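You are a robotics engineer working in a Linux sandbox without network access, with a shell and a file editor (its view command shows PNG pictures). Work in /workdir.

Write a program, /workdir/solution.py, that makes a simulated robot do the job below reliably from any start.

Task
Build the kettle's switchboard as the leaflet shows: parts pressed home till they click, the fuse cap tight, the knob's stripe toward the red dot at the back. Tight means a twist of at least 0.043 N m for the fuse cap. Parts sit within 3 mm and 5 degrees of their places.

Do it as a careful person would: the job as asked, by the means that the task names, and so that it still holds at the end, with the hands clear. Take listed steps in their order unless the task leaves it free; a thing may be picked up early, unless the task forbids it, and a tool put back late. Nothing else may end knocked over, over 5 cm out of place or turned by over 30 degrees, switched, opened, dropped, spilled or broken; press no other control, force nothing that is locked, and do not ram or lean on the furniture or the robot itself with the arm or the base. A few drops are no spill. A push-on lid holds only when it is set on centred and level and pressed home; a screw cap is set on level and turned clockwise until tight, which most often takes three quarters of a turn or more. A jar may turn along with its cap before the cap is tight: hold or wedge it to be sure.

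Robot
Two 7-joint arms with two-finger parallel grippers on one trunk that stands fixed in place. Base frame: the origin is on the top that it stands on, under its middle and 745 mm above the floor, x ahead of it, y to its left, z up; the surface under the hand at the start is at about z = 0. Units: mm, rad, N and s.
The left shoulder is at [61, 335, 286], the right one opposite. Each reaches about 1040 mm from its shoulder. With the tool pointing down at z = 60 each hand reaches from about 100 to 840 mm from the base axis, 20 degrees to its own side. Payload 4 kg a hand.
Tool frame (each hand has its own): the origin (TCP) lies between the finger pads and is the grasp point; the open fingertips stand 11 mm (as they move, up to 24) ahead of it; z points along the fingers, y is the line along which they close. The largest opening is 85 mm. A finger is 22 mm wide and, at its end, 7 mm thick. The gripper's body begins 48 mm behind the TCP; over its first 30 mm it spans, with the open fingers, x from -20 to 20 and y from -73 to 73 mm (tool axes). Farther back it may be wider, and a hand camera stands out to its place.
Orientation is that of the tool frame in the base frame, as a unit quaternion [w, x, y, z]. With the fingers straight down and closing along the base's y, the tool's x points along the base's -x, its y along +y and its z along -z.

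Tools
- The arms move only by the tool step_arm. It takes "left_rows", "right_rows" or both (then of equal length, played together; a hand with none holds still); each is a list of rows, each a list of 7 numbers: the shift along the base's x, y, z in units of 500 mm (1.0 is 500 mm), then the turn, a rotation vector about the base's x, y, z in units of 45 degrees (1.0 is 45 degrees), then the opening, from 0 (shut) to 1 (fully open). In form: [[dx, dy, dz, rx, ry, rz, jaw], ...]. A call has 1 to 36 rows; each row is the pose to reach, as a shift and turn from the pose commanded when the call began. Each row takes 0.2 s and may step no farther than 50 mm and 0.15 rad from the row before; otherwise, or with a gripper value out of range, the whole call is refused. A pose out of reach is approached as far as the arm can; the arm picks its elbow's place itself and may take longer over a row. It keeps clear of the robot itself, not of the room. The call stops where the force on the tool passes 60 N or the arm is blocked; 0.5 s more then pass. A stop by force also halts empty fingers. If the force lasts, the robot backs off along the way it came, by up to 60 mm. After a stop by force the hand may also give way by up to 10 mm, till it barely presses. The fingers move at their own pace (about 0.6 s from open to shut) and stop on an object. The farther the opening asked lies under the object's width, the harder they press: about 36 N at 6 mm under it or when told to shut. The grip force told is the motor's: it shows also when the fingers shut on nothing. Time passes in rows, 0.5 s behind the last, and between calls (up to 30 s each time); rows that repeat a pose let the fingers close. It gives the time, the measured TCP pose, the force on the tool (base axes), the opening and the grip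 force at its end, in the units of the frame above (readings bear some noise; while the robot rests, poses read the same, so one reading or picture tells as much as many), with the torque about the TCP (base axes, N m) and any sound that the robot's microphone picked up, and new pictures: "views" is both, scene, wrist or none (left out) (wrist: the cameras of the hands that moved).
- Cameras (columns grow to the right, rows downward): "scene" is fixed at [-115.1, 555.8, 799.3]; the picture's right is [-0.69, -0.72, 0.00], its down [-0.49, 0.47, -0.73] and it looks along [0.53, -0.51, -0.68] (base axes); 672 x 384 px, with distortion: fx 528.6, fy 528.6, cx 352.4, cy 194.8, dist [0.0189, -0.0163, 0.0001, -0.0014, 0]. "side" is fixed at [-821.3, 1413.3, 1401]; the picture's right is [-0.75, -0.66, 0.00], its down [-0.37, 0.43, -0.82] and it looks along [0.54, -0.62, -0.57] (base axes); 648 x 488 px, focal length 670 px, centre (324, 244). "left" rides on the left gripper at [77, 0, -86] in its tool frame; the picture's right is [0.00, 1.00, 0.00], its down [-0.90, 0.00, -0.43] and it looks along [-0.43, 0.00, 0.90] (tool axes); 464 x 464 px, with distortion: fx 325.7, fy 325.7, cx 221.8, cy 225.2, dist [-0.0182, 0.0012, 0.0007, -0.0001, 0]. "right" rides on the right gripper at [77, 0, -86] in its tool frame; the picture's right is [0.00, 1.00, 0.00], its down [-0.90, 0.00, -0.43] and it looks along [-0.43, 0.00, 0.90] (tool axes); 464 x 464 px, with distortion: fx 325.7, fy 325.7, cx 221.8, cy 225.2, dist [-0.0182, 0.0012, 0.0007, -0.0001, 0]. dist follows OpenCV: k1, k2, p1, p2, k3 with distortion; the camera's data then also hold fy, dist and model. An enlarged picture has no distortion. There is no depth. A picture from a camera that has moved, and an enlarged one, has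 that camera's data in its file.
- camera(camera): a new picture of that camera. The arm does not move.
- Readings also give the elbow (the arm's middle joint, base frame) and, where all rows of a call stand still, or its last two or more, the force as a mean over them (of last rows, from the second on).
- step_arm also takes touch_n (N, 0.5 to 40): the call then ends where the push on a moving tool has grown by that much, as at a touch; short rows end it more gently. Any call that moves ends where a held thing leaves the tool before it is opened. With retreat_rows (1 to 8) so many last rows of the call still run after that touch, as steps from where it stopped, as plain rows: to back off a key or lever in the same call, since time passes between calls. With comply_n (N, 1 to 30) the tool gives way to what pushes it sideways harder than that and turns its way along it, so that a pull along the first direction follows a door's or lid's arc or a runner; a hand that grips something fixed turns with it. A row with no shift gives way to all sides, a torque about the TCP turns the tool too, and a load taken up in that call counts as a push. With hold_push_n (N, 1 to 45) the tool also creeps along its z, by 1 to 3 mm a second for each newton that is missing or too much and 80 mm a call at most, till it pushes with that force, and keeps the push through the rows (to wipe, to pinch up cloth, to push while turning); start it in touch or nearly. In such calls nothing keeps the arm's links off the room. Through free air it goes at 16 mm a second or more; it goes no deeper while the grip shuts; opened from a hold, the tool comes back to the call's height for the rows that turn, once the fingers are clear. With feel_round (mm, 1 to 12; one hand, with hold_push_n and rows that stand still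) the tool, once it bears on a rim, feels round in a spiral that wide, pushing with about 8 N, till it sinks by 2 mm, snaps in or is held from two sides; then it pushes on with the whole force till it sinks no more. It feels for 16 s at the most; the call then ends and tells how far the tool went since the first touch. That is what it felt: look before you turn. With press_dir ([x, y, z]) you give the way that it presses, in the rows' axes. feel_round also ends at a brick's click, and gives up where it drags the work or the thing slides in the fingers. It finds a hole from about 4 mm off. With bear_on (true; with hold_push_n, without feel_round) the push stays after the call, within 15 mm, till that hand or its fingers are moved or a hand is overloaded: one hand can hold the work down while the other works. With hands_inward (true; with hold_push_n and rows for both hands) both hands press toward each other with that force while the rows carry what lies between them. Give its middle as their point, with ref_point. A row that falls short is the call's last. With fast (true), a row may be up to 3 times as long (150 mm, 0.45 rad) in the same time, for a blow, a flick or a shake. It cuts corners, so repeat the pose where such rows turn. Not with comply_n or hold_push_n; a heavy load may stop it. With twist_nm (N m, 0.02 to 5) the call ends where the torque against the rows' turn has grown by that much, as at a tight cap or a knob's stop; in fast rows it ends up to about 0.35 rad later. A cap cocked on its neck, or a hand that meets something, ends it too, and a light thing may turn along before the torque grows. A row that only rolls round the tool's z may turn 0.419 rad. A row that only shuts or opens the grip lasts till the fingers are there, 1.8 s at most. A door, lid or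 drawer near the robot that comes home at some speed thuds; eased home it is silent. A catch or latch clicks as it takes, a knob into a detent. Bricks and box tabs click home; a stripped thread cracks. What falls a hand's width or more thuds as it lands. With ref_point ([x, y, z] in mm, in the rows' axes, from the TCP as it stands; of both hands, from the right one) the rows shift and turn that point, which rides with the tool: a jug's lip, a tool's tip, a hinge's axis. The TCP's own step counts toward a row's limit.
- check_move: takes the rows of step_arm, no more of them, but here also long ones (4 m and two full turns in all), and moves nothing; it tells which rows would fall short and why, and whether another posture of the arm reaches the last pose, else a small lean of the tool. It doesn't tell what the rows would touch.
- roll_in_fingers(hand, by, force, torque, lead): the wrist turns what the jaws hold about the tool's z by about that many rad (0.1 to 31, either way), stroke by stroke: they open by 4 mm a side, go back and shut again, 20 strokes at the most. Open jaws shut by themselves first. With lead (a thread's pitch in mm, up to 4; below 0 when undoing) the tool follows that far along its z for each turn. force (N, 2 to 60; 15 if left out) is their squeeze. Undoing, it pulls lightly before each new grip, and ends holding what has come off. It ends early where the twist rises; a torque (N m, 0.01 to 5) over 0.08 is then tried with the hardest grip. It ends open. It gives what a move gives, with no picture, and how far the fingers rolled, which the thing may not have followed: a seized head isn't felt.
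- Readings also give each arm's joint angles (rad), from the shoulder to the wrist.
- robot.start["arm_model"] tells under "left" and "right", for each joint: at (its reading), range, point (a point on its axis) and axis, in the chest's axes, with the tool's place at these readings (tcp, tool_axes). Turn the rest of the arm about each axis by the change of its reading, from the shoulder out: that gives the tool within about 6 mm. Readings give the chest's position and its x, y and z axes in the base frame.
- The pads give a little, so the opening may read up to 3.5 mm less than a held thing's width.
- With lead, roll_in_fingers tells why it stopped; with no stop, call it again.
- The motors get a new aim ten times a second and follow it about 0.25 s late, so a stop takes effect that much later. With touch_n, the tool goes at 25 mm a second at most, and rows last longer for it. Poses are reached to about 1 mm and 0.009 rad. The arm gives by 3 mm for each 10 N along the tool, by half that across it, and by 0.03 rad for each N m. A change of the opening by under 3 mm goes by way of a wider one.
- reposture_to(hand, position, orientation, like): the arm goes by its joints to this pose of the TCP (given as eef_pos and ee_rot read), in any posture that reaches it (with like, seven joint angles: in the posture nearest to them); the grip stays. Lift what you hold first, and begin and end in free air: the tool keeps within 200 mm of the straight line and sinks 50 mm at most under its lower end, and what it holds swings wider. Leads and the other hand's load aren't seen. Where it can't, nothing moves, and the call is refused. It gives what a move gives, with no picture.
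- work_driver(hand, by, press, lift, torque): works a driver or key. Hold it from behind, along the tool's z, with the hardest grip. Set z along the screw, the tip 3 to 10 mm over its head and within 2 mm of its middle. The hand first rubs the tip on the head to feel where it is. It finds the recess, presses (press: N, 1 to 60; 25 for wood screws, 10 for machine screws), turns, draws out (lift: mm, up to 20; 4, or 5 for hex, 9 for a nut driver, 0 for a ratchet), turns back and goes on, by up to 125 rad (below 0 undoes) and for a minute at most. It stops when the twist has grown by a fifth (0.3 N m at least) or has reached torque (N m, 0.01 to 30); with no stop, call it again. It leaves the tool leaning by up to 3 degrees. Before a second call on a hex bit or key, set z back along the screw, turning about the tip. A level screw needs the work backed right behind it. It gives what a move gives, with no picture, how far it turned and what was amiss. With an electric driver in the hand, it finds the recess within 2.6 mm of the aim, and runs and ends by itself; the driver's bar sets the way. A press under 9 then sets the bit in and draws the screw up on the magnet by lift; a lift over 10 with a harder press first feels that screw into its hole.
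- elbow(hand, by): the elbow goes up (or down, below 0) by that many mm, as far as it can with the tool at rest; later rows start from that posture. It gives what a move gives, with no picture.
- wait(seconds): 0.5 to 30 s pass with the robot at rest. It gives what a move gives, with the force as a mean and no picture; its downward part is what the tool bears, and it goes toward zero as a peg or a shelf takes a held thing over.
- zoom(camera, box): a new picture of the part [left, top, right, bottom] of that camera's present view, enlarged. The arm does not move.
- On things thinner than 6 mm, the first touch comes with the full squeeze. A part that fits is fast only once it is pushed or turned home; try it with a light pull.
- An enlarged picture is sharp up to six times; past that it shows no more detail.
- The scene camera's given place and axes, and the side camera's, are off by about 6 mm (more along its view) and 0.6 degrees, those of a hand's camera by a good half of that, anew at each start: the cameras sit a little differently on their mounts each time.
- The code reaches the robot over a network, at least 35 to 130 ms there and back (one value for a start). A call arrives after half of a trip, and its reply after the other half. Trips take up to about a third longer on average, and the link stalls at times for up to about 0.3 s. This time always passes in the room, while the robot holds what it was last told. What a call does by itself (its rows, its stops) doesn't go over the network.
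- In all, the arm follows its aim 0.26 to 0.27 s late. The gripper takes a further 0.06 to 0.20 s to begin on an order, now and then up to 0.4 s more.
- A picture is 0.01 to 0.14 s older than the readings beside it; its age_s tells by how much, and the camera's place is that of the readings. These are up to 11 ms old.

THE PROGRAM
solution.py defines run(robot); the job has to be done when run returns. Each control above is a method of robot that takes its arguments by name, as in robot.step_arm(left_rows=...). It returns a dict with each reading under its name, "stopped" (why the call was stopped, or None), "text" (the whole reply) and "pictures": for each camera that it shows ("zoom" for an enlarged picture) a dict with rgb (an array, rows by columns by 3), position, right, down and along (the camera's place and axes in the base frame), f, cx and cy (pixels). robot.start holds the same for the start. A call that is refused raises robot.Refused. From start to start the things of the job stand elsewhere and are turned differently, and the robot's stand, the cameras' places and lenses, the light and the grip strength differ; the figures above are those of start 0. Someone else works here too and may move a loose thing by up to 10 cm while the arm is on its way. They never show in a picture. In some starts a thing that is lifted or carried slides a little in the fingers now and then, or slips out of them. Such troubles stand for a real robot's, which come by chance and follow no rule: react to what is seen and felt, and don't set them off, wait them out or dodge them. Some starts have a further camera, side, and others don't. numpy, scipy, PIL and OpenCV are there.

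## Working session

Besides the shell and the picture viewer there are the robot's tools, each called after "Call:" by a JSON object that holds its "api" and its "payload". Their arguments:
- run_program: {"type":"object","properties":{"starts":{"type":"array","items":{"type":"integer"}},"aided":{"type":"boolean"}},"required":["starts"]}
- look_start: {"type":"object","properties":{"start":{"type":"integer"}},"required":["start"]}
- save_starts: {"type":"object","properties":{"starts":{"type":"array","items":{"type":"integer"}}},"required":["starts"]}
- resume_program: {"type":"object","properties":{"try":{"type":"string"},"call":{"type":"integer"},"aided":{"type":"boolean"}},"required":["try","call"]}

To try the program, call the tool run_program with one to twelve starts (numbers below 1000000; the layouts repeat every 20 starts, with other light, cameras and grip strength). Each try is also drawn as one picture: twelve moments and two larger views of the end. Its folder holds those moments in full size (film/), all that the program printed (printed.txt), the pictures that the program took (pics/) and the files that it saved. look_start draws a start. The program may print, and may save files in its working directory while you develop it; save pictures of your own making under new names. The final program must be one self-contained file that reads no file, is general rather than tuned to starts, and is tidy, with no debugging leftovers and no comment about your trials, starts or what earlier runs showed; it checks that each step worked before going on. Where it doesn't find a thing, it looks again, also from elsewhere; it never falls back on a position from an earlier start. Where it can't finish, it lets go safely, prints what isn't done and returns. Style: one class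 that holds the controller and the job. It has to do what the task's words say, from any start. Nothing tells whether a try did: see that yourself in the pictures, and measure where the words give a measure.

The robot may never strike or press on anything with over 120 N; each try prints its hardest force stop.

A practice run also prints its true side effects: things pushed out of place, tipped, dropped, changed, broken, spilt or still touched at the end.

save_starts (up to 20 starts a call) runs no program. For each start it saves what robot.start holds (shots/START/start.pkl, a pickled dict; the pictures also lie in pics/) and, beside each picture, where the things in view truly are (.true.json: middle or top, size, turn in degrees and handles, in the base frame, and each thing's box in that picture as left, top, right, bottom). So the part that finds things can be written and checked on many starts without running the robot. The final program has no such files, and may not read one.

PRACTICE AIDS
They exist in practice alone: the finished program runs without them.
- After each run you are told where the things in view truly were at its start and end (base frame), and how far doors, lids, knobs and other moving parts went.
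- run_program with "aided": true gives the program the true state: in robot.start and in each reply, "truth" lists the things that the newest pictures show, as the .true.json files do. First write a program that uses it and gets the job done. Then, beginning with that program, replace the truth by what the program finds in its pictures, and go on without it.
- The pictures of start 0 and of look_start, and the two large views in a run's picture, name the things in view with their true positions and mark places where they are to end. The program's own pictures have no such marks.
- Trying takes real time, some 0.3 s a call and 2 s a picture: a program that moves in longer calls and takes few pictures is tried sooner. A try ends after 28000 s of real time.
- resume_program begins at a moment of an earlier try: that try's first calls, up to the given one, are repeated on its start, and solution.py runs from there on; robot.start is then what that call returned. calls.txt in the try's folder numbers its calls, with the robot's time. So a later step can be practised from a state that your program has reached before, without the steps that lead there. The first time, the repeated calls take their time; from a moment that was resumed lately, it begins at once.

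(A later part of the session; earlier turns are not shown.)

```bash
cd /workdir; sed -e 's/; the commanded pose now lies on the row.s line, as far along as the tool got//; s/the force on the tool changed by as much as was asked/TOUCH/; s/ M=\[[^]]*\]//' runs/009_start0/log.txt | head -60 | cut -c1-330
```

```text
swing [-0.1  0.   0.1  2.  -0.   1.1  0.2] 8.8 t=9.2 p=[350.3, 400.2, 250.3] F=[-0.1, 0.2, -0.3] w=85.5 g=0.0 q=[-0.1, 0.0, 0.2, 2.0, -0.0, 1.1, 0.3] 
swing [-0.2  0.   0.1  2.  -0.   1.1  0.2] 6.7 t=16.1 p=[349.7, -400.5, 250.1] F=[-0.1, 0.5, 0.2] w=85.1 g=0.0 q=[0.0, 0.0, 0.3, 2.0, -0.0, 1.1, 0.3] 
===== fuse holder
swing [ 0.3  0.6 -0.1  1.5  0.1  1.   0.5] 4.5 t=19.1 p=[530.9, 171.3, 170.7] F=[0.2, -1.3, -0.2] w=85.5 g=0.0 q=[0.3, 0.6, -0.1, 1.5, 0.1, 1.0, 0.5] 
left 1.3 t=20.4 p=[530.8, 171.3, 170.7] F=[1.0, 0.4, 0.2] w=55.2 g=0.0 q=[0.3, 0.6, -0.1, 1.5, 0.1, 1.0, 0.5] 
left 1.4 t=22.2 p=[532.0, 170.7, 47.4] F=[0.2, 0.5, -0.1] w=55.2 g=0.0 q=[0.3, 0.8, -0.1, 1.7, 0.1, 0.7, 0.5] 
left 3.7 t=24.8 p=[532.6, 170.2, 47.8] F=[-1.0, 0.4, 2.6] w=40.1 g=35.5 q=[0.3, 0.8, -0.1, 1.7, 0.1, 0.7, 0.5] 
left 5.3 t=27.0 p=[531.6, 171.2, 201.9] F=[0.6, -0.2, -0.6] w=40.1 g=35.4 q=[0.2, 0.5, -0.1, 1.5, 0.1, 1.1, 0.5] 
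swing [ 1.   0.4  0.   1.8 -0.   1.   0.6] 6.5 t=29.8 p=[299.6, -0.2, 200.1] F=[-0.1, -0.6, 0.2] w=40.1 g=35.1 q=[0.9, 0.3, 0.0, 1.8, -0.0, 1.0, 0.6] 
swing [-0.6  0.6 -0.3  2.5 -1.2  1.  -0.2] 9.5 t=34.0 p=[300.0, -129.2, 203.6] F=[0.0, 0.0, -0.7] w=85.1 g=0.0 q=[-0.6, 0.6, -0.3, 2.5, -1.2, 1.0, -0.2] 
left 6.5 t=37.5 p=[299.7, 0.2, 199.2] F=[0.2, 0.1, 0.0] w=40.1 g=35.9 q=[1.2, 0.4, 0.4, 1.8, -0.1, 1.0, -0.8] 
left 5.4 t=40.4 p=[300.1, -0.5, 200.3] F=[-0.3, 0.9, -0.1] w=40.1 g=35.8 q=[0.2, 0.3, -0.4, 2.3, -1.2, 0.5, 1.0] 
left 6.7 t=43.2 p=[300.4, -0.3, 200.5] F=[-0.3, 0.3, -0.2] w=40.1 g=36.3 q=[1.2, 0.4, 0.3, 1.8, -0.1, 1.0, -0.8] 
swing [-0.2  0.   0.1  2.  -0.   1.1  0.2] 9.3 t=47.6 p=[350.1, -400.6, 250.3] F=[0.3, -0.4, -0.1] w=85.1 g=0.0 q=[-0.2, 0.0, 0.0, 2.0, -0.0, 1.1, 0.2] 
swing [ 0.6  0.4  0.   1.9 -0.   0.9  0.9] 10.1 t=53.5 p=[380.4, 91.0, 169.7] F=[-0.3, -0.4, 0.6] w=40.1 g=35.3 q=[0.6, 0.4, -0.0, 1.9, 0.0, 0.9, 0.9] 
left 3.1 t=54.9 p=[381.4, 92.1, 108.5] F=[0.2, -0.3, -0.7] w=40.1 g=35.5 q=[0.6, 0.5, -0.0, 2.0, 0.0, 0.7, 0.9] 
left 7.2 t=57.5 p=[380.0, 90.6, 94.3] F=[0.1, -0.2, 2.2] w=40.1 g=35.9 q=[0.6, 0.5, -0.0, 2.0, 0.0, 0.7, 0.9] 
left 2.6 t=58.9 p=[380.1, 90.9, 93.1] F=[-0.6, -0.1, -0.6] w=50.4 g=0.1 q=[0.6, 0.5, -0.0, 2.0, 0.0, 0.7, 0.9] 
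left 2.0 t=60.0 p=[380.7, 91.4, 134.1] F=[0.0, 0.2, 0.7] w=50.4 g=0.0 q=[0.6, 0.4, -0.0, 1.9, 0.0, 0.8, 0.9] 
left 1.5 t=61.6 p=[380.1, 92.1, 134.0] F=[0.5, 0.1, -0.5] w=22.3 g=0.0 q=[0.6, 0.4, -0.0, 1.9, 0.0, 0.8, 0.9] 
left 1.1 t=62.5 p=[380.5, 91.6, 103.3] F=[-0.4, -0.1, -0.5] w=22.3 g=0.0 q=[0.6, 0.5, -0.0, 2.0, 0.0, 0.7, 0.9] 
left 2.9 t=64.1 p=[380.6, 91.0, 101.1] F=[0.1, -0.8, 0.2] w=22.3 g=0.0 q=[0.6, 0.5, -0.0, 2.0, 0.0, 0.7, 0.9] stopped in row 5 (left hand): TOUCH
left 6.5 t=66.1 p=[380.7, 91.3, 99.4] F=[-0.2, -0.3, -0.2] w=22.3 g=0.0 q=[0.6, 0.5, -0.0, 2.0, 0.0, 0.7, 0.9] stopped in row 7 (left hand): TOUCH
left 7.8 t=69.3 p=[380.4, 90.9, 94.1] F=[1.1, -1.2, -0.5] w=22.3 g=0.1 q=[0.6, 0.5, -0.0, 2.0, 0.0, 0.7, 0.9] heard: snap | stopped in row 13 (left hand): TOUCH
left 8.5 t=72.0 p=[380.6, 90.8, 94.1] F=[-0.3, -0.7, 0.9] w=22.3 g=0.0 q=[0.6, 0.5, -0.0, 2.0, 0.0, 0.7, 0.9] stopped in row 10 (left hand): TOUCH
left 10.3 t=75.4 p=[380.6, 90.1, 93.9] F=[-1.9, 4.1, 21.9] w=22.3 g=1.3 q=[0.6, 0.5, -0.0, 2.0, 0.0, 0.7, 0.9] 
left 3.0 t=76.2 p=[380.6, 90.1, 93.9] F=[-3.2, 4.4, 22.6] w=22.3 g=1.0 q=[0.6, 0.5, -0.0, 2.0, 0.0, 0.7, 0.9] 
left 2.6 t=77.5 p=[379.8, 89.2, 134.4] F=[-0.9, -0.5, 0.4] w=21.7 g=0.1 q=[0.6, 0.4, -0.0, 1.9, 0.0, 0.8, 0.9] 
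[{'name': 'fuse holder', 'centre': [380.0, 91.0, 58.0], 'size': [22.0, 40.0, 38.0], 'yaw': -90.0, 'tilt': 0, 'foot_top_z': [39.0, 77.0]}]
left 1.3 t=78.5 p=[380.1, 88.4, 170.1] F=[-0.3, 0.2, 0.6] w=21.7 g=0.1 q=[0.6, 0.4, -0.1, 1.9, 0.0, 0.9, 0.9] 
swing [-0.1  0.   0.1  2.  -0.   1.1  0.2] 3.3 t=81.3 p=[349.7, 400.2, 250.2] F=[0.0, 0.1, -0.3] w=21.7 g=0.0 q=[-0.1, 0.0, 0.2, 2.0, -0.0, 1.1, 0.2] 
===== pilot lamp
swing [ 0.6 -0.  -0.   2.4 -0.   0.8 -1.7] 9.4 t=87.8 p=[224.2, -213.9, 170.1] F=[0.4, 0.2, -0.2] w=85.1 g=0.0 q=[0.5, -0.0, -0.1, 2.4, 0.0, 0.8, -1.7] 
right 1.9 t=89.1 p=[224.2, -213.9, 170.1] F=[-0.3, 0.0, 0.2] w=55.1 g=0.1 q=[0.5, -0.0, -0.1, 2.4, 0.0, 0.8, -1.7] 
right 7.8 t=95.6 p=[226.8, -213.1, 90.6] F=[-0.4, -0.4, 0.2] w=55.1 g=0.0 q=[-1.6, -0.8, -1.5, 2.5, -1.0, 1.0, -0.3] right hand out of reach, approached as far as the arm can: row 4 (row 4: joint 4 at its end (1 is at the shoulder); short by 13.0 mm and 0.0 rad)
right 2.3 t=97.2 p=[226.7, -213.0, 90.6] F=[0.4, 0.6, -0.4] w=0.0 g=25.4 q=[-1.6, -0.8, -1.5, 2.5, -1.0, 1.0, -0.3] 
right 2.3 t=99.1 p=[222.4, -214.5, 200.8] F=[-0.1, 1.5, -0.2] w=0.0 g=26.0 q=[-1.2, -0.7, -1.0, 2.3, -0.6, 1.3, -0.6] 
swing [ 1.   0.3  0.   1.8 -0.   1.   0.6] 7.3 t=105.6 p=[299.5, -0.0, 199.8] F=[0.9, 0.1, -0.1] w=0.0 g=25.6 q=[0.9, 0.3, 0.0, 1.8, -0.0, 1.0, 0.6] 
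swing [-0.6  0.6 -0.3  2.5 -1.2  1.  -0.2] 6.3 t=109.9 p=[300.1, 129.4, 203.5] F=[-0.8, 0.1, -0.2] w=21.7 g=0.1 q=[-0.6, 0.6, -0.3, 2.5, -1.2, 1.0, -0.2] 
right 4.0 t=113.3 p=[299.5, 0.5, 200.0] F=[0.3, 0.4, -0.4] w=0.0 g=25.9 q=[1.2, 0.4, 0.4, 1.8, -0.1, 1.0, -0.8] 
right 3.8 t=116.3 p=[300.2, 0.0, 200.2] F=[-0.2, 0.0, 0.8] w=0.0 g=25.6 q=[0.2, 0.3, -0.4, 2.3, -1.2, 0.5, 1.0] 
right 3.9 t=119.1 p=[300.4, -0.0, 201.0] F=[0.7, -0.3, -0.6] w=0.0 g=25.8 q=[1.2, 0.4, 0.3, 1.8, -0.1, 1.0, -0.8] 
swing [-0.1  0.   0.1  2.  -0.   1.1  0.2] 6.2 t=123.3 p=[349.9, 400.1, 250.3] F=[0.4, 0.4, -0.1] w=21.7 g=0.0 q=[-0.2, 0.0, 0.0, 2.0, -0.0, 1.1, 0.2] 
swing [ 0.8  0.6 -0.1  1.5  0.1  1.1  0.6] 7.9 t=128.3 p=[380.4, 68.7, 169.6] F=[-0.7, -0.6, -0.8] w=0.0 g=25.7 q=[0.8, 0.6, -0.1, 1.5, 0.1, 1.1, 0.6] 
right 1.7 t=129.8 p=[379.5, 68.0, 109.6] F=[0.1, 0.4, 0.5] w=0.0 g=25.9 q=[0.8, 0.7, -0.1, 1.6, 0.1, 0.9, 0.6] 
right 3.6 t=132.4 p=[379.8, 68.1, 93.0] F=[-0.3, 0.8, 0.3] w=0.0 g=25.6 q=[0.8, 0.7, -0.1, 1.6, 0.1, 0.9, 0.6] 
right 2.2 t=134.2 p=[379.9, 68.2, 93.0] F=[1.0, -0.1, 0.1] w=50.4 g=0.1 q=[0.8, 0.7, -0.1, 1.6, 0.1, 0.9, 0.6] 
right 1.3 t=135.3 p=[379.2, 68.8, 134.4] F=[0.0, 0.2, 0.1] w=50.4 g=0.2 q=[0.8, 0.7, -0.1, 1.5, 0.1, 1.0, 0.6] 
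right 1.9 t=136.9 p=[379.2, 68.7, 134.1] F=[-0.6, -0.7, -0.3] w=21.5 g=0.1 q=[0.8, 0.7, -0.1, 1.5, 0.1, 1.0, 0.6] 
right 1.9 t=137.8 p=[380.1, 67.8, 106.0] F=[-0.5, -0.2, 0.7] w=21.5 g=0.0 q=[0.8, 0.7, -0.1, 1.6, 0.1, 0.9, 0.6] 
right 5.9 t=142.4 p=[380.1, 67.8, 87.1] F=[-0.3, 0.0, -0.2] w=21.5 g=0.2 q=[0.8, 0.7, -0.1, 1.6, 0.1, 0.9, 0.6] 
right 1.1 t=143.3 p=[379.9, 67.5, 86.1] F=[-0.7, -0.4, 0.2] w=21.5 g=0.0 q=[0.8, 0.7, -0.1, 1.6, 0.1, 0.9, 0.6] 
right 1.0 t=144.2 p=[379.9, 67.5, 86.2] F=[-0.5, 0.0, -0.6] w=21.5 g=0.0 q=[0.8, 0.7, -0.1, 1.6, 0.1, 0.9, 0.6] 
right 1.6 t=145.0 p=[379.9, 67.5, 86.2] F=[-0.6, -0.4, 0.6] w=21.5 g=0.1 q=[0.8, 0.7, -0.1, 1.6, 0.1, 0.9, 0.6] 
right 1.3 t=145.9 p=[379.9, 67.5, 86.2] F=[0.0, -0.3, -0.2] w=21.5 g=0.1 q=[0.8, 0.7, -0.1, 1.6, 0.1, 0.9, 0.6] 
right 1.2 t=146.8 p=[379.9, 67.5, 86.2] F=[-0.1, 0.1, 0.3] w=21.5 g=0.0 q=[0.8, 0.7, -0.1, 1.6, 0.1, 0.9, 0.6] 
right 1.2 t=147.6 p=[379.9, 67.5, 86.2] F=[-0.9, -0.5, -1.0] w=21.5 g=0.1 q=[0.8, 0.7, -0.1, 1.6, 0.1, 0.9, 0.6] 
right 1.5 t=148.9 p=[380.9, 68.3, 135.5] F=[0.3, -0.3, 0.1] w=21.5 g=0.1 q=[0.8, 0.7, -0.1, 1.5, 0.1, 1.0, 0.6] 
[{'name': 'pilot lamp', 'centre': [224.0, -214.0, 26.0], 'size': [22.0, 40.0, 33.0], 'yaw': -64.0, 'tilt': 0, 'foot_top_z': [9.0, 42.0]}]
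right 1.0 t=149.9 p=[381.0, 68.3, 170.0] F=[0.3, -0.6, -0.1] w=21.5 g=0.0 q=[0.8, 0.6, -0.2, 1.5, 0.1, 1.1, 0.6] 
```

```bash
cd /workdir; ls; ls src dev runs; wc -l src/* dev/*; cat src/a_geom.py
```

```text
build_dev.sh
dbg.py
dev
lib.py
meas.py
mont.py
pics
runs
shots
solution.py
src
start0
truth.py
dev:
base.py
e1.py
e2.py
e3.py
e4.py
e5.py
m0.py

runs:
002_start0
003_start0
004_start0
005_start0
006_start0
007_start0
008_start1
008_start10
008_start11
008_start15
008_start2
008_start8
009_start0

src:
a_geom.py
d_arm.py
  258 src/a_geom.py
   83 src/d_arm.py
   49 dev/base.py
   27 dev/e1.py
   26 dev/e2.py
   31 dev/e3.py
    8 dev/e4.py
   53 dev/e5.py
   60 dev/m0.py
  595 total
import itertools
import re
from types import SimpleNamespace

import cv2
import numpy as np
from scipy.optimize import least_squares, linear_sum_assignment
from scipy.spatial import ConvexHull
from scipy.spatial.transform import Rotation

# ---------------------------------------------------------------- poses (4 x 4, mm)

EX, EY, EZ = np.eye(3)


def unit(v):
    v = np.asarray(v, float)
    return v / (np.linalg.norm(v, axis=-1, keepdims=True) + 1e-12)


def pose(rotation=None, position=(0, 0, 0)):
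    T = np.eye(4)
    if rotation is not None:
        T[:3, :3] = rotation
    T[:3, 3] = position
    return T


def shift(x=0.0, y=0.0, z=0.0):
    return pose(None, (x, y, z))


def turn(axis, degrees):
    return pose(Rotation.from_rotvec(unit(axis) * np.radians(degrees)).as_matrix())


def twist(v):
    """The pose for a rotation vector followed by a shift."""
    return pose(cv2.Rodrigues(np.array(v[:3], float))[0], v[3:])


def rotvec(R):
    return Rotation.from_matrix(R[:3, :3]).as_rotvec()


def inverse(T):
    return pose(T[:3, :3].T, -T[:3, :3].T @ T[:3, 3])


def apply(T, points):
    return np.asarray(points, float) @ T[:3, :3].T + T[:3, 3]


def angle_between(a, b):
    return float(np.degrees(np.arccos(np.clip(unit(a) @ unit(b), -1, 1))))


def gap(A, B):
    """How far two poses lie apart: mm and degrees."""
    return float(np.linalg.norm(A[:3, 3] - B[:3, 3])), float(np.degrees(np.linalg.norm(rotvec(A @ inverse(B)))))


# ---------------------------------------------------------------- shapes: convex solids and the lines drawn on them

def block(width, depth, low, high, x=0.0, y=0.0):
    return np.array([(x + i * width / 2, y + k * depth / 2, z) for i in (-1, 1) for k in (-1, 1) for z in (low, high)])


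def ring(diameter, z, x=0.0, y=0.0, sides=24):
    a = np.arange(sides) * 2 * np.pi / sides
    return np.c_[x + diameter / 2 * np.cos(a), y + diameter / 2 * np.sin(a), np.full(sides, float(z))]


def rod(diameter, low, high, x=0.0, y=0.0, top_diameter=None, sides=24):
    return np.vstack([ring(diameter, low, x, y, sides), ring(top_diameter or diameter, high, x, y, sides)])


def outline(width, depth, z, x=0.0, y=0.0):
    return np.array([(x + i * width / 2, y + k * depth / 2, z) for i, k in ((-1, -1), (1, -1), (1, 1), (-1, 1))])


def planes_of(points):
    equations = ConvexHull(points).equations
    return equations[np.unique(np.round(equations, 5) + 0.0, axis=0, return_index=True)[1]]


def make_shape(solids, marks=(), spacing=1.5):
    """Sample the edges of convex solids and of closed marks (points, normal, colour) that lie on them."""
    rows = []

    def add(a, b, first, second, smooth, owner):
        length = np.linalg.norm(b - a)
        count = max(1, round(length / spacing))
        for t in (np.arange(count) + 0.5) / count:
            rows.append([*(a + t * (b - a)), *((b - a) / length), *first, *second, smooth, length / count, owner])

    for owner, (points, _) in enumerate(solids):
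        hull = ConvexHull(points)
        for i, (corners, neighbours) in enumerate(zip(hull.simplices, hull.neighbors)):
            for opposite, k in enumerate(neighbours):
                first, second = hull.equations[i, :3], hull.equations[k, :3]
                if k > i and first @ second < 0.9999:
                    a, b = points[np.delete(corners, opposite)]
                    add(a, b, first, second, first @ second > 0.8, owner)
    for owner, (points, normal, _) in enumerate(marks, len(solids)):
        for a, b in zip(points, np.roll(points, -1, axis=0)):
            add(a, b, normal, normal, False, owner)
    rows = np.array(rows)
    corners = np.vstack([points for points, _ in solids])
    return SimpleNamespace(points=rows[:, :3], tangents=rows[:, 3:6], first=rows[:, 6:9], second=rows[:, 9:12],
                           smooth=rows[:, 12] > 0, length=rows[:, 13], owner=rows[:, 14].astype(int),
                           solids=solids, marks=marks, planes=[planes_of(points) for points, _ in solids],
                           corners=corners, middle=(corners.min(0) + corners.max(0)) / 2)


def hidden(points, eye, plane_sets, clearance=0.25):
    """Which points the convex solids hide from the eye."""
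    rays = eye - points
    covered = np.zeros(len(points), bool)
    for planes in plane_sets:
        height = points @ planes[:, :3].T + planes[:, 3] + clearance
        slope = rays @ planes[:, :3].T
        t = -height / np.where(np.abs(slope) < 1e-9, 1e-9, slope)
        enter = np.where(slope < 0, t, 0).max(1)
        leave = np.where(slope >= 0, t, 1).min(1)
        covered |= np.maximum(enter, 0) < np.minimum(leave, 1)
    return covered


def moved_planes(T, plane_sets):
    back = inverse(T)
    return [planes @ back for planes in plane_sets]


# ---------------------------------------------------------------- pictures

def make_view(picture, mount_error=np.eye(4)):
    axes = np.c_[picture["right"], picture["down"], picture["along"]]
    u, _, vt = np.linalg.svd(axes)
    told = pose(u @ vt, picture["position"])
    rgb = np.ascontiguousarray(picture["rgb"])
    tone = cv2.GaussianBlur(np.sqrt(rgb.astype(np.float32) + 6) * 16, (0, 0), 0.8)
    return SimpleNamespace(rgb=rgb, tone=tone, told=told, T=told @ mount_error, f=float(picture["f"]),
                           centre=np.array([picture["cx"], picture["cy"]], float),
                           size=np.array(rgb.shape[1::-1]), screens=[])


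def project(view, points):
    local = (np.asarray(points, float) - view.T[:3, 3]) @ view.T[:3, :3]
    depth = np.maximum(local[..., 2:], 1.0)
    return view.centre + view.f * local[..., :2] / depth, depth[..., 0]


def sight_lines(view, pixels):
    pixels = np.asarray(pixels, float)
    local = np.concatenate([(pixels - view.centre) / view.f, np.ones(pixels.shape[:-1] + (1,))], -1)
    return unit(local @ view.T[:3, :3].T)


def on_level(view, pixels, z):
    rays = sight_lines(view, pixels)
    return view.T[:3, 3] + rays * ((z - view.T[2, 3]) / rays[..., 2:])


def in_picture(view, pixels, margin=2):
    return ((pixels >= margin) & (pixels <= view.size - 1 - margin)).all(-1)


def sample(image, pixels):
    grid = np.ascontiguousarray(pixels, np.float32).reshape(len(pixels), -1, 2)
    values = cv2.remap(image, grid, None, cv2.INTER_LINEAR, borderMode=cv2.BORDER_REPLICATE)
    return values.reshape(pixels.shape[:-1] + image.shape[2:])


def seen_edges(shape, T, view, screens=()):
    """Indices of the edge samples that the view shows, and whether each is on an outline."""
    eye = apply(inverse(T), view.T[:3, 3])
    rays = eye - shape.points
    first, second = (rays * shape.first).sum(1) > 0, (rays * shape.second).sum(1) > 0
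    index = np.flatnonzero(np.where(shape.smooth, first ^ second, first | second))
    world = apply(T, shape.points[index])
    keep = in_picture(view, project(view, world)[0], 4) & ~hidden(shape.points[index], eye, shape.planes)
    keep &= ~hidden(world, view.T[:3, 3], [*view.screens, *screens], 0.0)
    index = index[keep]
    return index, (first ^ second)[index]


def match_edges(shape, T, view, index, reach):
    """Look across each predicted edge, up to reach mm, for the likeliest edge in the picture."""
    world = apply(T, shape.points[index])
    pixels, depth = project(view, world)
    along = project(view, world + 0.1 * shape.tangents[index] @ T[:3, :3].T)[0] - pixels
    scale = view.f / np.median(depth)
    weight = shape.length[index] * np.minimum(1, np.linalg.norm(along, axis=1) / (0.1 * scale))
    along = unit(along)
    across = along[:, ::-1] * (-1, 1)
    span = int(np.ceil(reach * scale)) + 2
    steps = np.arange(-span - 1, span + 2)
    grid = (pixels[:, None, None] + steps[:, None, None] * across[:, None, None]
            + np.array([-1.5, 0, 1.5])[:, None] * along[:, None, None])
    tone = sample(view.tone, grid)
    profile = tone.mean(2)
    slope = np.linalg.norm(profile[:, 2:] - profile[:, :-2], axis=2) / 2
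    drift = np.linalg.norm(tone[:, 1:-1, 2] - tone[:, 1:-1, 0], axis=2) / 3
    inner = slope[:, 1:-1]
    peak = (inner >= slope[:, :-2]) & (inner > slope[:, 2:]) & (drift[:, 1:-1] < 0.7 * inner)
    strength = peak * inner ** 2 / (inner ** 2 + 25)
    best = (strength * np.exp(-0.5 * (steps[2:-2] / (0.6 * span)) ** 2)).argmax(1)
    rows = np.arange(len(best))
    before, at, after = (slope[rows, best + k] for k in range(3))
    offset = steps[2:-2][best] + np.clip(0.5 * (before - after) / np.minimum(before - 2 * at + after, -1e-6), -0.5, 0.5)
    return SimpleNamespace(world=world, pixels=pixels, across=across, offset=offset, depth=depth, scale=scale,
                           strength=strength[rows, best], weight=weight, index=index)


def fit_pose(shape, T, views, reaches=(3, 2, 1.2, 0.8, 0.5), stiffness=(0.02, 0.02, 0.02, 0.02, 0.02, 0.02), screens=()):
    """Move a shape till its edges lie on those in the views; stiffness holds its turn and shift (base axes) back."""
    start = T
    hold = np.array(stiffness, float) * (20, 20, 20, 1, 1, 1)
    for reach in reaches:
        middle = apply(T, shape.middle)
        slopes, errors, weights = [], [], []
        for view in views:
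            index, _ = seen_edges(shape, T, view, screens)
            if len(index) < 3:
                continue
            m = match_edges(shape, T, view, index, reach)
            tilt = ((m.pixels - view.centre) * m.across).sum(1) / view.f
            push = np.c_[m.across, -tilt] @ view.T[:3, :3].T
            slopes.append(np.c_[np.cross(m.world - middle, push), push])
            errors.append(m.offset * m.depth / view.f)
            weights.append(m.strength * m.weight)
        if not slopes:
            break
        J, error, weight = np.vstack(slopes), np.concatenate(errors), np.concatenate(weights)
        gone = np.r_[rotvec(T[:3, :3] @ start[:3, :3].T), middle - apply(start, shape.middle)]
        step = np.zeros(6)
        for width in (0.6, 0.4, 0.25, 0.2):
            w = weight / (1 + ((error - J @ step) / (width * reach)) ** 2) ** 2
            step = np.linalg.solve(J.T @ (J * w[:, None]) + np.diag(hold ** 2 + (40, 40, 40, 0.1, 0.1, 0.1)),
                                   J.T @ (w * error) - hold ** 2 * gone)
        T = pose(None, middle) @ twist(step) @ pose(None, -middle) @ T
    return T


def edge_support(shape, T, views, tolerance=0.35, screens=()):
    """The share of the predicted edges that the views confirm, and the length that was looked at."""
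    found = total = 0.0
    for view in views:
        index, rim = seen_edges(shape, T, view, screens)
        if len(index) < 3:
            continue
        m = match_edges(shape, T, view, index, tolerance)
        weight = m.weight * np.where(rim | (m.index >= 0) & (shape.owner[index] >= len(shape.solids)), 1.0, 0.4)
        width = max(tolerance * m.scale, 0.8)
        found += (weight * m.strength * np.exp(-0.5 * (m.offset / width) ** 2)).sum()
        total += weight.sum()
    return found / (total + 1e-6), total
```

```bash
cd /workdir; cat src/d_arm.py dev/m0.py dev/e5.py build_dev.sh dbg.py
```

```text
# ---------------------------------------------------------------- arm kinematics

HANDS = ("left", "right")
DOWN = pose(np.diag([-1.0, 1.0, -1.0]))
CAMERA_PLACE = np.array([77.0, 0.0, -86.0])
CAMERA_IN_TOOL = pose(np.array([[0, 1, 0], [-0.9027, 0, -0.4303], [-0.4303, 0, 0.9027]]).T, CAMERA_PLACE)
ELBOW_UP = np.array([0.0, 0.5, 0.0, 1.7, 0.0, 0.9, 0.0])


def make_arm(model, chest):
    return SimpleNamespace(at=np.array(model["at"]), limits=np.array(model["range"]).T,
                           points=apply(chest, model["point"]), axes=unit(np.array(model["axis"]) @ chest[:3, :3].T),
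                           tool=chest @ pose(np.array(model["tool_axes"]).T, model["tcp"]))


def forward(arm, Q):
    """Joint places, joint axes and tool poses for rows of joint angles."""
    R, t = np.tile(np.eye(3), (len(Q), 1, 1)), np.zeros((len(Q), 3))
    places, axes = [], []
    for point, axis, angle in zip(arm.points, arm.axes, (Q - arm.at).T):
        places.append(R @ point + t)
        axes.append(R @ axis)
        K = np.cross(np.eye(3), axis)
        R = R @ (np.eye(3) + np.sin(angle)[:, None, None] * K + (1 - np.cos(angle))[:, None, None] * (K @ K))
        t = places[-1] - R @ point
    tools = np.tile(np.eye(4), (len(Q), 1, 1))
    tools[:, :3, :3], tools[:, :3, 3] = R @ arm.tool[:3, :3], R @ arm.tool[:3, 3] + t
    return np.stack(places, 1), np.stack(axes, 1), tools


def discomfort(arm, Q):
    """A cost, with its slope, for joints near their ends and for an elbow that leans aside."""
    room = np.array([0.5, 0.4, 0.5, 0.12, 0.5, 0.35, 0.5])
    over = (np.maximum(0, Q - arm.limits[1] + room) - np.maximum(0, arm.limits[0] + room - Q)) / room
    lean = np.array([0.02, 0, 0.3, 0, 0.03, 0, 0.02])
    return (over ** 2 + lean * Q ** 2).sum(1), 2 * (over / room + lean * Q)


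def solve_joints(arm, targets, Q, rounds=30):
    """Joint angles for the tool poses, starting from Q, and which of the poses were reached."""
    Q = np.array(Q, float)
    for left in range(rounds, -1, -1):
        places, axes, tools = forward(arm, Q)
        error = np.c_[(targets[:, :3, 3] - tools[:, :3, 3]) / 300,
                      Rotation.from_matrix(targets[:, :3, :3] @ tools[:, :3, :3].transpose(0, 2, 1)).as_rotvec()]
        if not left:
            return Q, np.linalg.norm(error, axis=1) < 0.006
        J = np.concatenate([np.cross(axes, tools[:, None, :3, 3] - places) / 300, axes], 2)
        back = J @ np.linalg.inv(J.transpose(0, 2, 1) @ J + 1e-3 * np.eye(6))
        ease = -np.clip(0.15 * discomfort(arm, Q)[1], -0.25, 0.25) * (left > 4)
        step = ease + np.einsum("nij,nj->ni", back, error - np.einsum("nij,ni->nj", J, ease))
        step /= np.maximum(1, np.abs(step).max(1, keepdims=True) / 0.5)
        Q = np.clip(Q + step, arm.limits[0] + 0.02, arm.limits[1] - 0.02)


def seed_postures(arm, target):
    """Elbow-up postures that face the target's wrist, with several twists of elbow and wrist."""
    reach = target[:3, 3] - 300 * target[:3, 2] - arm.points[1]
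    facing = np.arctan2(reach[1], reach[0]) * np.sign(arm.axes[0, 2])
    seeds = [ELBOW_UP + (facing + swing, 0, swing * 1.3, 0, wrist, bend, roll)
             for swing, wrist, bend in ((0, 0, 0), (0, 0, -1.7), (0.7, 1.3, 0), (-0.7, -1.3, 0), (0, 1.3, -1.7), (0, -1.3, -1.7))
             for roll in (-1.6, 1.6)]
    return np.clip(seeds, *arm.limits)


def best_postures(arm, targets):
    """For each tool pose the postures that reach it with their discomfort, the easiest first."""
    seeds = np.array([seed_postures(arm, T) for T in targets])
    Q, reached = solve_joints(arm, np.repeat(np.array(targets), seeds.shape[1], 0), seeds.reshape(-1, 7))
    cost = np.where(reached, discomfort(arm, Q)[0], np.inf).reshape(seeds.shape[:2])
    return [[(c[i], q[i]) for i in np.argsort(c) if np.isfinite(c[i])] for c, q in zip(cost, Q.reshape(seeds.shape))]


def glide(A, B, roll_turns=0, stride=45.0):
    """Tool poses from A to B, a row apart: the tool leans over directly and rolls about itself on the way."""
    lean = np.cross(A[:3, 2], B[:3, 2])
    lean = unit(lean) * np.radians(angle_between(A[:3, 2], B[:3, 2]))
    rest = (twist([*lean, 0, 0, 0]) @ A)[:3, :3].T @ B[:3, :3]
    roll = np.arctan2(rest[1, 0], rest[0, 0]) + 2 * np.pi * roll_turns
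    way = B[:3, 3] - A[:3, 3]
    count = int(max(np.linalg.norm(way) / stride, np.hypot(np.linalg.norm(lean), roll) / 0.14)) + 1
    return [pose((twist([*lean * t, 0, 0, 0]) @ A @ turn(EZ, np.degrees(roll) * t))[:3, :3], A[:3, 3] + way * t)
            for t in np.arange(1, count + 1) / count]
import time, pickle
_f=open('log.txt','w')
def print(*a):
    _f.write(' '.join(map(str,a))+'\n'); _f.flush()
class M:
    def __init__(self, robot):
        self.robot = robot
        self.reply = robot.start
        chest = pose(np.array(robot.start["chest axes"]).T, robot.start["chest position"])
        self.arms = {h: make_arm(robot.start["arm_model"][h], chest) for h in HANDS}
        self.aim = {h: self.measured(h) for h in HANDS}
        self.opening = {h: min(85.0, robot.start[h + "_width"]) for h in HANDS}
        self.log=[]; self.moves=[]
    def measured(self, hand):
        w, x, y, z = self.reply[hand + "_ee_rot"]
        return pose(Rotation.from_quat([x, y, z, w]).as_matrix(), self.reply[hand + "_eef_pos"])
    def rows(self, hand, path):
        A = self.aim[hand]
        return [[*map(float, (T[:3, 3] - A[:3, 3]) / 500), *map(float, rotvec(T @ inverse(A)) / (np.pi / 4)), self.opening[hand] / 85] for T in path]
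    def step(self, paths, **options):
        count = max(map(len, paths.values()))
        paths = {h: p + p[-1:] * (count - len(p)) for h, p in paths.items()}
        for k in range(0,count,20):
            t=time.time(); q0={h:self.reply[h+'_joint angles'] for h in HANDS}; t0=self.reply['time_s']
            self.reply = self.robot.step_arm(**{h + "_rows": self.rows(h, p[k:k+20]) for h, p in paths.items()}, **options)
            self.moves.append((q0,{h:p[k:k+20] for h,p in paths.items()},{h:self.reply[h+'_joint angles'] for h in HANDS},self.reply['time_s']-t0))
            ok = not self.reply["stopped"] and "out of reach" not in self.reply["text"]
            for h, p in paths.items():
                self.aim[h] = p[k:k+20][-1] if ok else self.measured(h)
                print(h,round(time.time()-t,1),self.brief(h))
            if not ok: break
        return ok
    def brief(self,h):
        r=self.reply
        return f"t={r['time_s']} p={r[h+'_eef_pos']} F={r[h+'_force']} M={r[h+'_torque']} w={r[h+'_width']} g={r[h+'_grasp_force']} q={np.round(r[h+'_joint angles'],1).tolist()} "+' | '.join(l for l in r['text'].split('\n') if not l.startswith(('left_','right_','chest','time_s')) and 'joints allow' not in l)
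    def go(self,h,T,opening=None,hold=0,stride=45,turns=0,**o):
        if opening is not None: self.opening[h]=opening
        return self.step({h:glide(self.aim[h],T,turns,stride)+[T]*hold},**o)
    def swing(self,h,T):
        c,q=best_postures(self.arms[h],[T])[0][0]
        x,y,z,w=Rotation.from_matrix(T[:3,:3]).as_quat(); t=time.time()
        self.reply=self.robot.reposture_to(hand=h,position=T[:3,3].tolist(),orientation=[w,x,y,z],like=q.tolist())
        self.aim[h]=T; print('swing',q.round(1),round(time.time()-t,1),self.brief(h))
    def zoom(self,h,box=(0,0,464,464),name=None):
        t=time.time()
        r=self.robot.zoom(camera=h,box=[int(b) for b in box]); p=r['pictures']['zoom']
        self.log.append(dict(name=name,hand=h,pic=p,truth=r.get('truth'),tool=self.measured(h),aim=self.aim[h],width=self.reply[h+'_width'],dt=time.time()-t))
        if name: cv2.imwrite(name+'.png',p['rgb'][:,:,::-1])
        return p
    def shot(self,h,P,size,name=None):
        l=apply(inverse(self.measured(h)@CAMERA_IN_TOOL),P); u=np.array([222,225])+325.7*l[:2]/l[2]; w=np.clip(size/2*325.7/l[2],39,231); u=np.clip(u,w,464-w)
        return self.zoom(h,[*(u-w),*(u+w)],name)
    def dump(self): pickle.dump(self.moves,open('moves.pkl','wb')); pickle.dump(self.log,open('log.pkl','wb'))
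def camera_at(x,y,z,lean,yaw=0):
    R=turn(EZ,yaw)@turn(EY,lean)@DOWN
    return shift(x,y,z)@R@shift(*-CAMERA_PLACE)

def tip(w): return float(np.interp(w,[0,10,25,40,50,60,70,85],[24.2,24.4,23.9,22.5,21,18.9,16.4,11]))
SLOT={'fuse holder':-100.8,'pilot lamp':-78.2,'red switch':-55.6,'three-pin socket':-22.0,'white switch':11.6,'two-pin socket':45.2,'timer unit':89.8}
def hand(x,y,z,yaw): return shift(x,y,z)@turn(EZ,yaw)@DOWN
def run(robot):
    m=M(robot)
    try: job(m,robot)
    finally: m.dump()
def job(m,robot):
    T={t['name']:t for t in robot.start['truth']}
    T['white switch']=dict(centre=[198,206,26],yaw=-34,foot_top_z=[9,43])
    cx,cy=380,-10
    park={'left':hand(350,400,250,180),'right':hand(350,-400,250,180)}
    for h in HANDS: m.swing(h,park[h])
    for n,h in (('fuse holder','left'),('pilot lamp','right'),('red switch','right'),('three-pin socket','left'),('white switch','left'),('two-pin socket','left'),('timer unit','right')):
        print('=====',n); t=T[n]; x,y,_=t['centre']; foot=t['foot_top_z'][0]; nm=n.replace(' ','_')
        o='right' if h=='left' else 'left'; sg=1 if h=='left' else -1
        flip=0 if abs((t['yaw']-180+180)%360-180)<90 else 180
        yaw=t['yaw']+flip; yaw2=-90+flip
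        if n not in('three-pin socket','timer unit'): yaw2=90*sg
        m.opening[h]=55
        m.swing(h,hand(x,y,170,yaw)); m.go(h,hand(x,y,170,yaw),hold=1)
        m.shot(h,[x,y,foot+20],80,nm+'_pre')
        gz=31-7+tip(40)
        m.go(h,hand(x,y,foot+gz,yaw),stride=25); m.go(h,m.aim[h],opening=0,hold=1)
        m.go(h,hand(x,y,200,yaw),stride=25,hold=1)
        m.shot(h,apply(m.aim[h],[0,0,30]),70,nm+'_held')
        if n in ('fuse holder','pilot lamp','red switch','three-pin socket','timer unit'):
            P=np.array([300,0,170.]); 
            m.swing(h,hand(300,0,200,90*sg))
            R=turn(EZ,90*sg)@turn(EY,-65)@DOWN
            m.swing(o,pose(R[:3,:3],P+[0,-sg*240,0]-R[:3,:3]@CAMERA_PLACE))
            m.shot(o,P,60,nm+'_side0')
            m.go(h,hand(300,0,200,180),hold=1); m.shot(o,P,60,nm+'_side1')
            m.go(h,shift(300,0,200)@turn(EX,-sg*40)@turn(EZ,150*sg)@DOWN,hold=1); m.shot(o,apply(m.aim[h],[0,0,30]),70,nm+'_side2')
            m.go(h,hand(300,0,200,180))
            m.swing(o,park[o])
        sy=cy-SLOT[n]
        m.swing(h,hand(cx,sy,170,yaw2))
        m.go(h,hand(cx,sy,59+gz+4,yaw2),stride=25,hold=1)
        m.shot(h,apply(m.aim[h],[0,0,35]),90,nm+'_over')
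        ok=m.go(h,hand(cx,sy,59+gz-12,yaw2),stride=2,touch_n=5)
        if not ok:
            m.step({h:[m.aim[h]]*3},hold_push_n=10,feel_round=3); m.aim[h]=m.measured(h)
        m.shot(h,apply(m.aim[h],[0,0,35]),90,nm+'_in')
        m.go(h,m.aim[h],opening=50,hold=1)
        m.go(h,hand(cx,sy,135,yaw2),hold=1)
        m.shot(h,[cx,sy,65],90,nm+'_loose')
        m.go(h,hand(cx,sy,135,yaw2),opening=22,hold=1)
        top=68+{'pilot lamp':2,'red switch':3,'white switch':3}.get(n,0)
        m.go(h,hand(cx,sy,top+24+12,yaw2))
        for k in range(6):
            m.go(h,hand(cx,sy,top+24-8,yaw2),stride=1,touch_n=[2,6,12,18,25,35][k])
        m.go(h,hand(cx,sy,135,yaw2),hold=1)
        m.shot(h,[cx,sy,65],90,nm+'_done'); print([t for t in m.log[-1]['truth'] if t['name']==n])
        m.go(h,hand(cx,sy,170,yaw2))
        m.swing(h,park[h])
cd /workdir; cat src/[a-x]*.py dev/m0.py dev/$1.py > solution.py
import sys,pickle,glob
src=''.join(open(f).read()+'\n\n' for f in sorted(glob.glob('/workdir/src/*.py')))
open('/workdir/lib.py','w').write(src)
sys.path.insert(0,'/workdir')
from lib import *
from mont import mont
np.set_printoptions(precision=3,suppress=True,linewidth=170)
def overlay(view,items,k=2,gain=1.3):
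    im=cv2.resize((255*(view.rgb[:,:,::-1]/255.)**(1/gain)).astype(np.uint8),None,fx=k,fy=k,interpolation=cv2.INTER_CUBIC)
    for shape,T in items:
        idx,rim=seen_edges(shape,T,view)
        uv,_=project(view,apply(T,shape.points[idx]))
        for p in uv: cv2.circle(im,(int(((p[0]+.5)*k-.5)*16),int(((p[1]+.5)*k-.5)*16)),16,(255,0,255),-1,cv2.LINE_AA,4)
    return im
```

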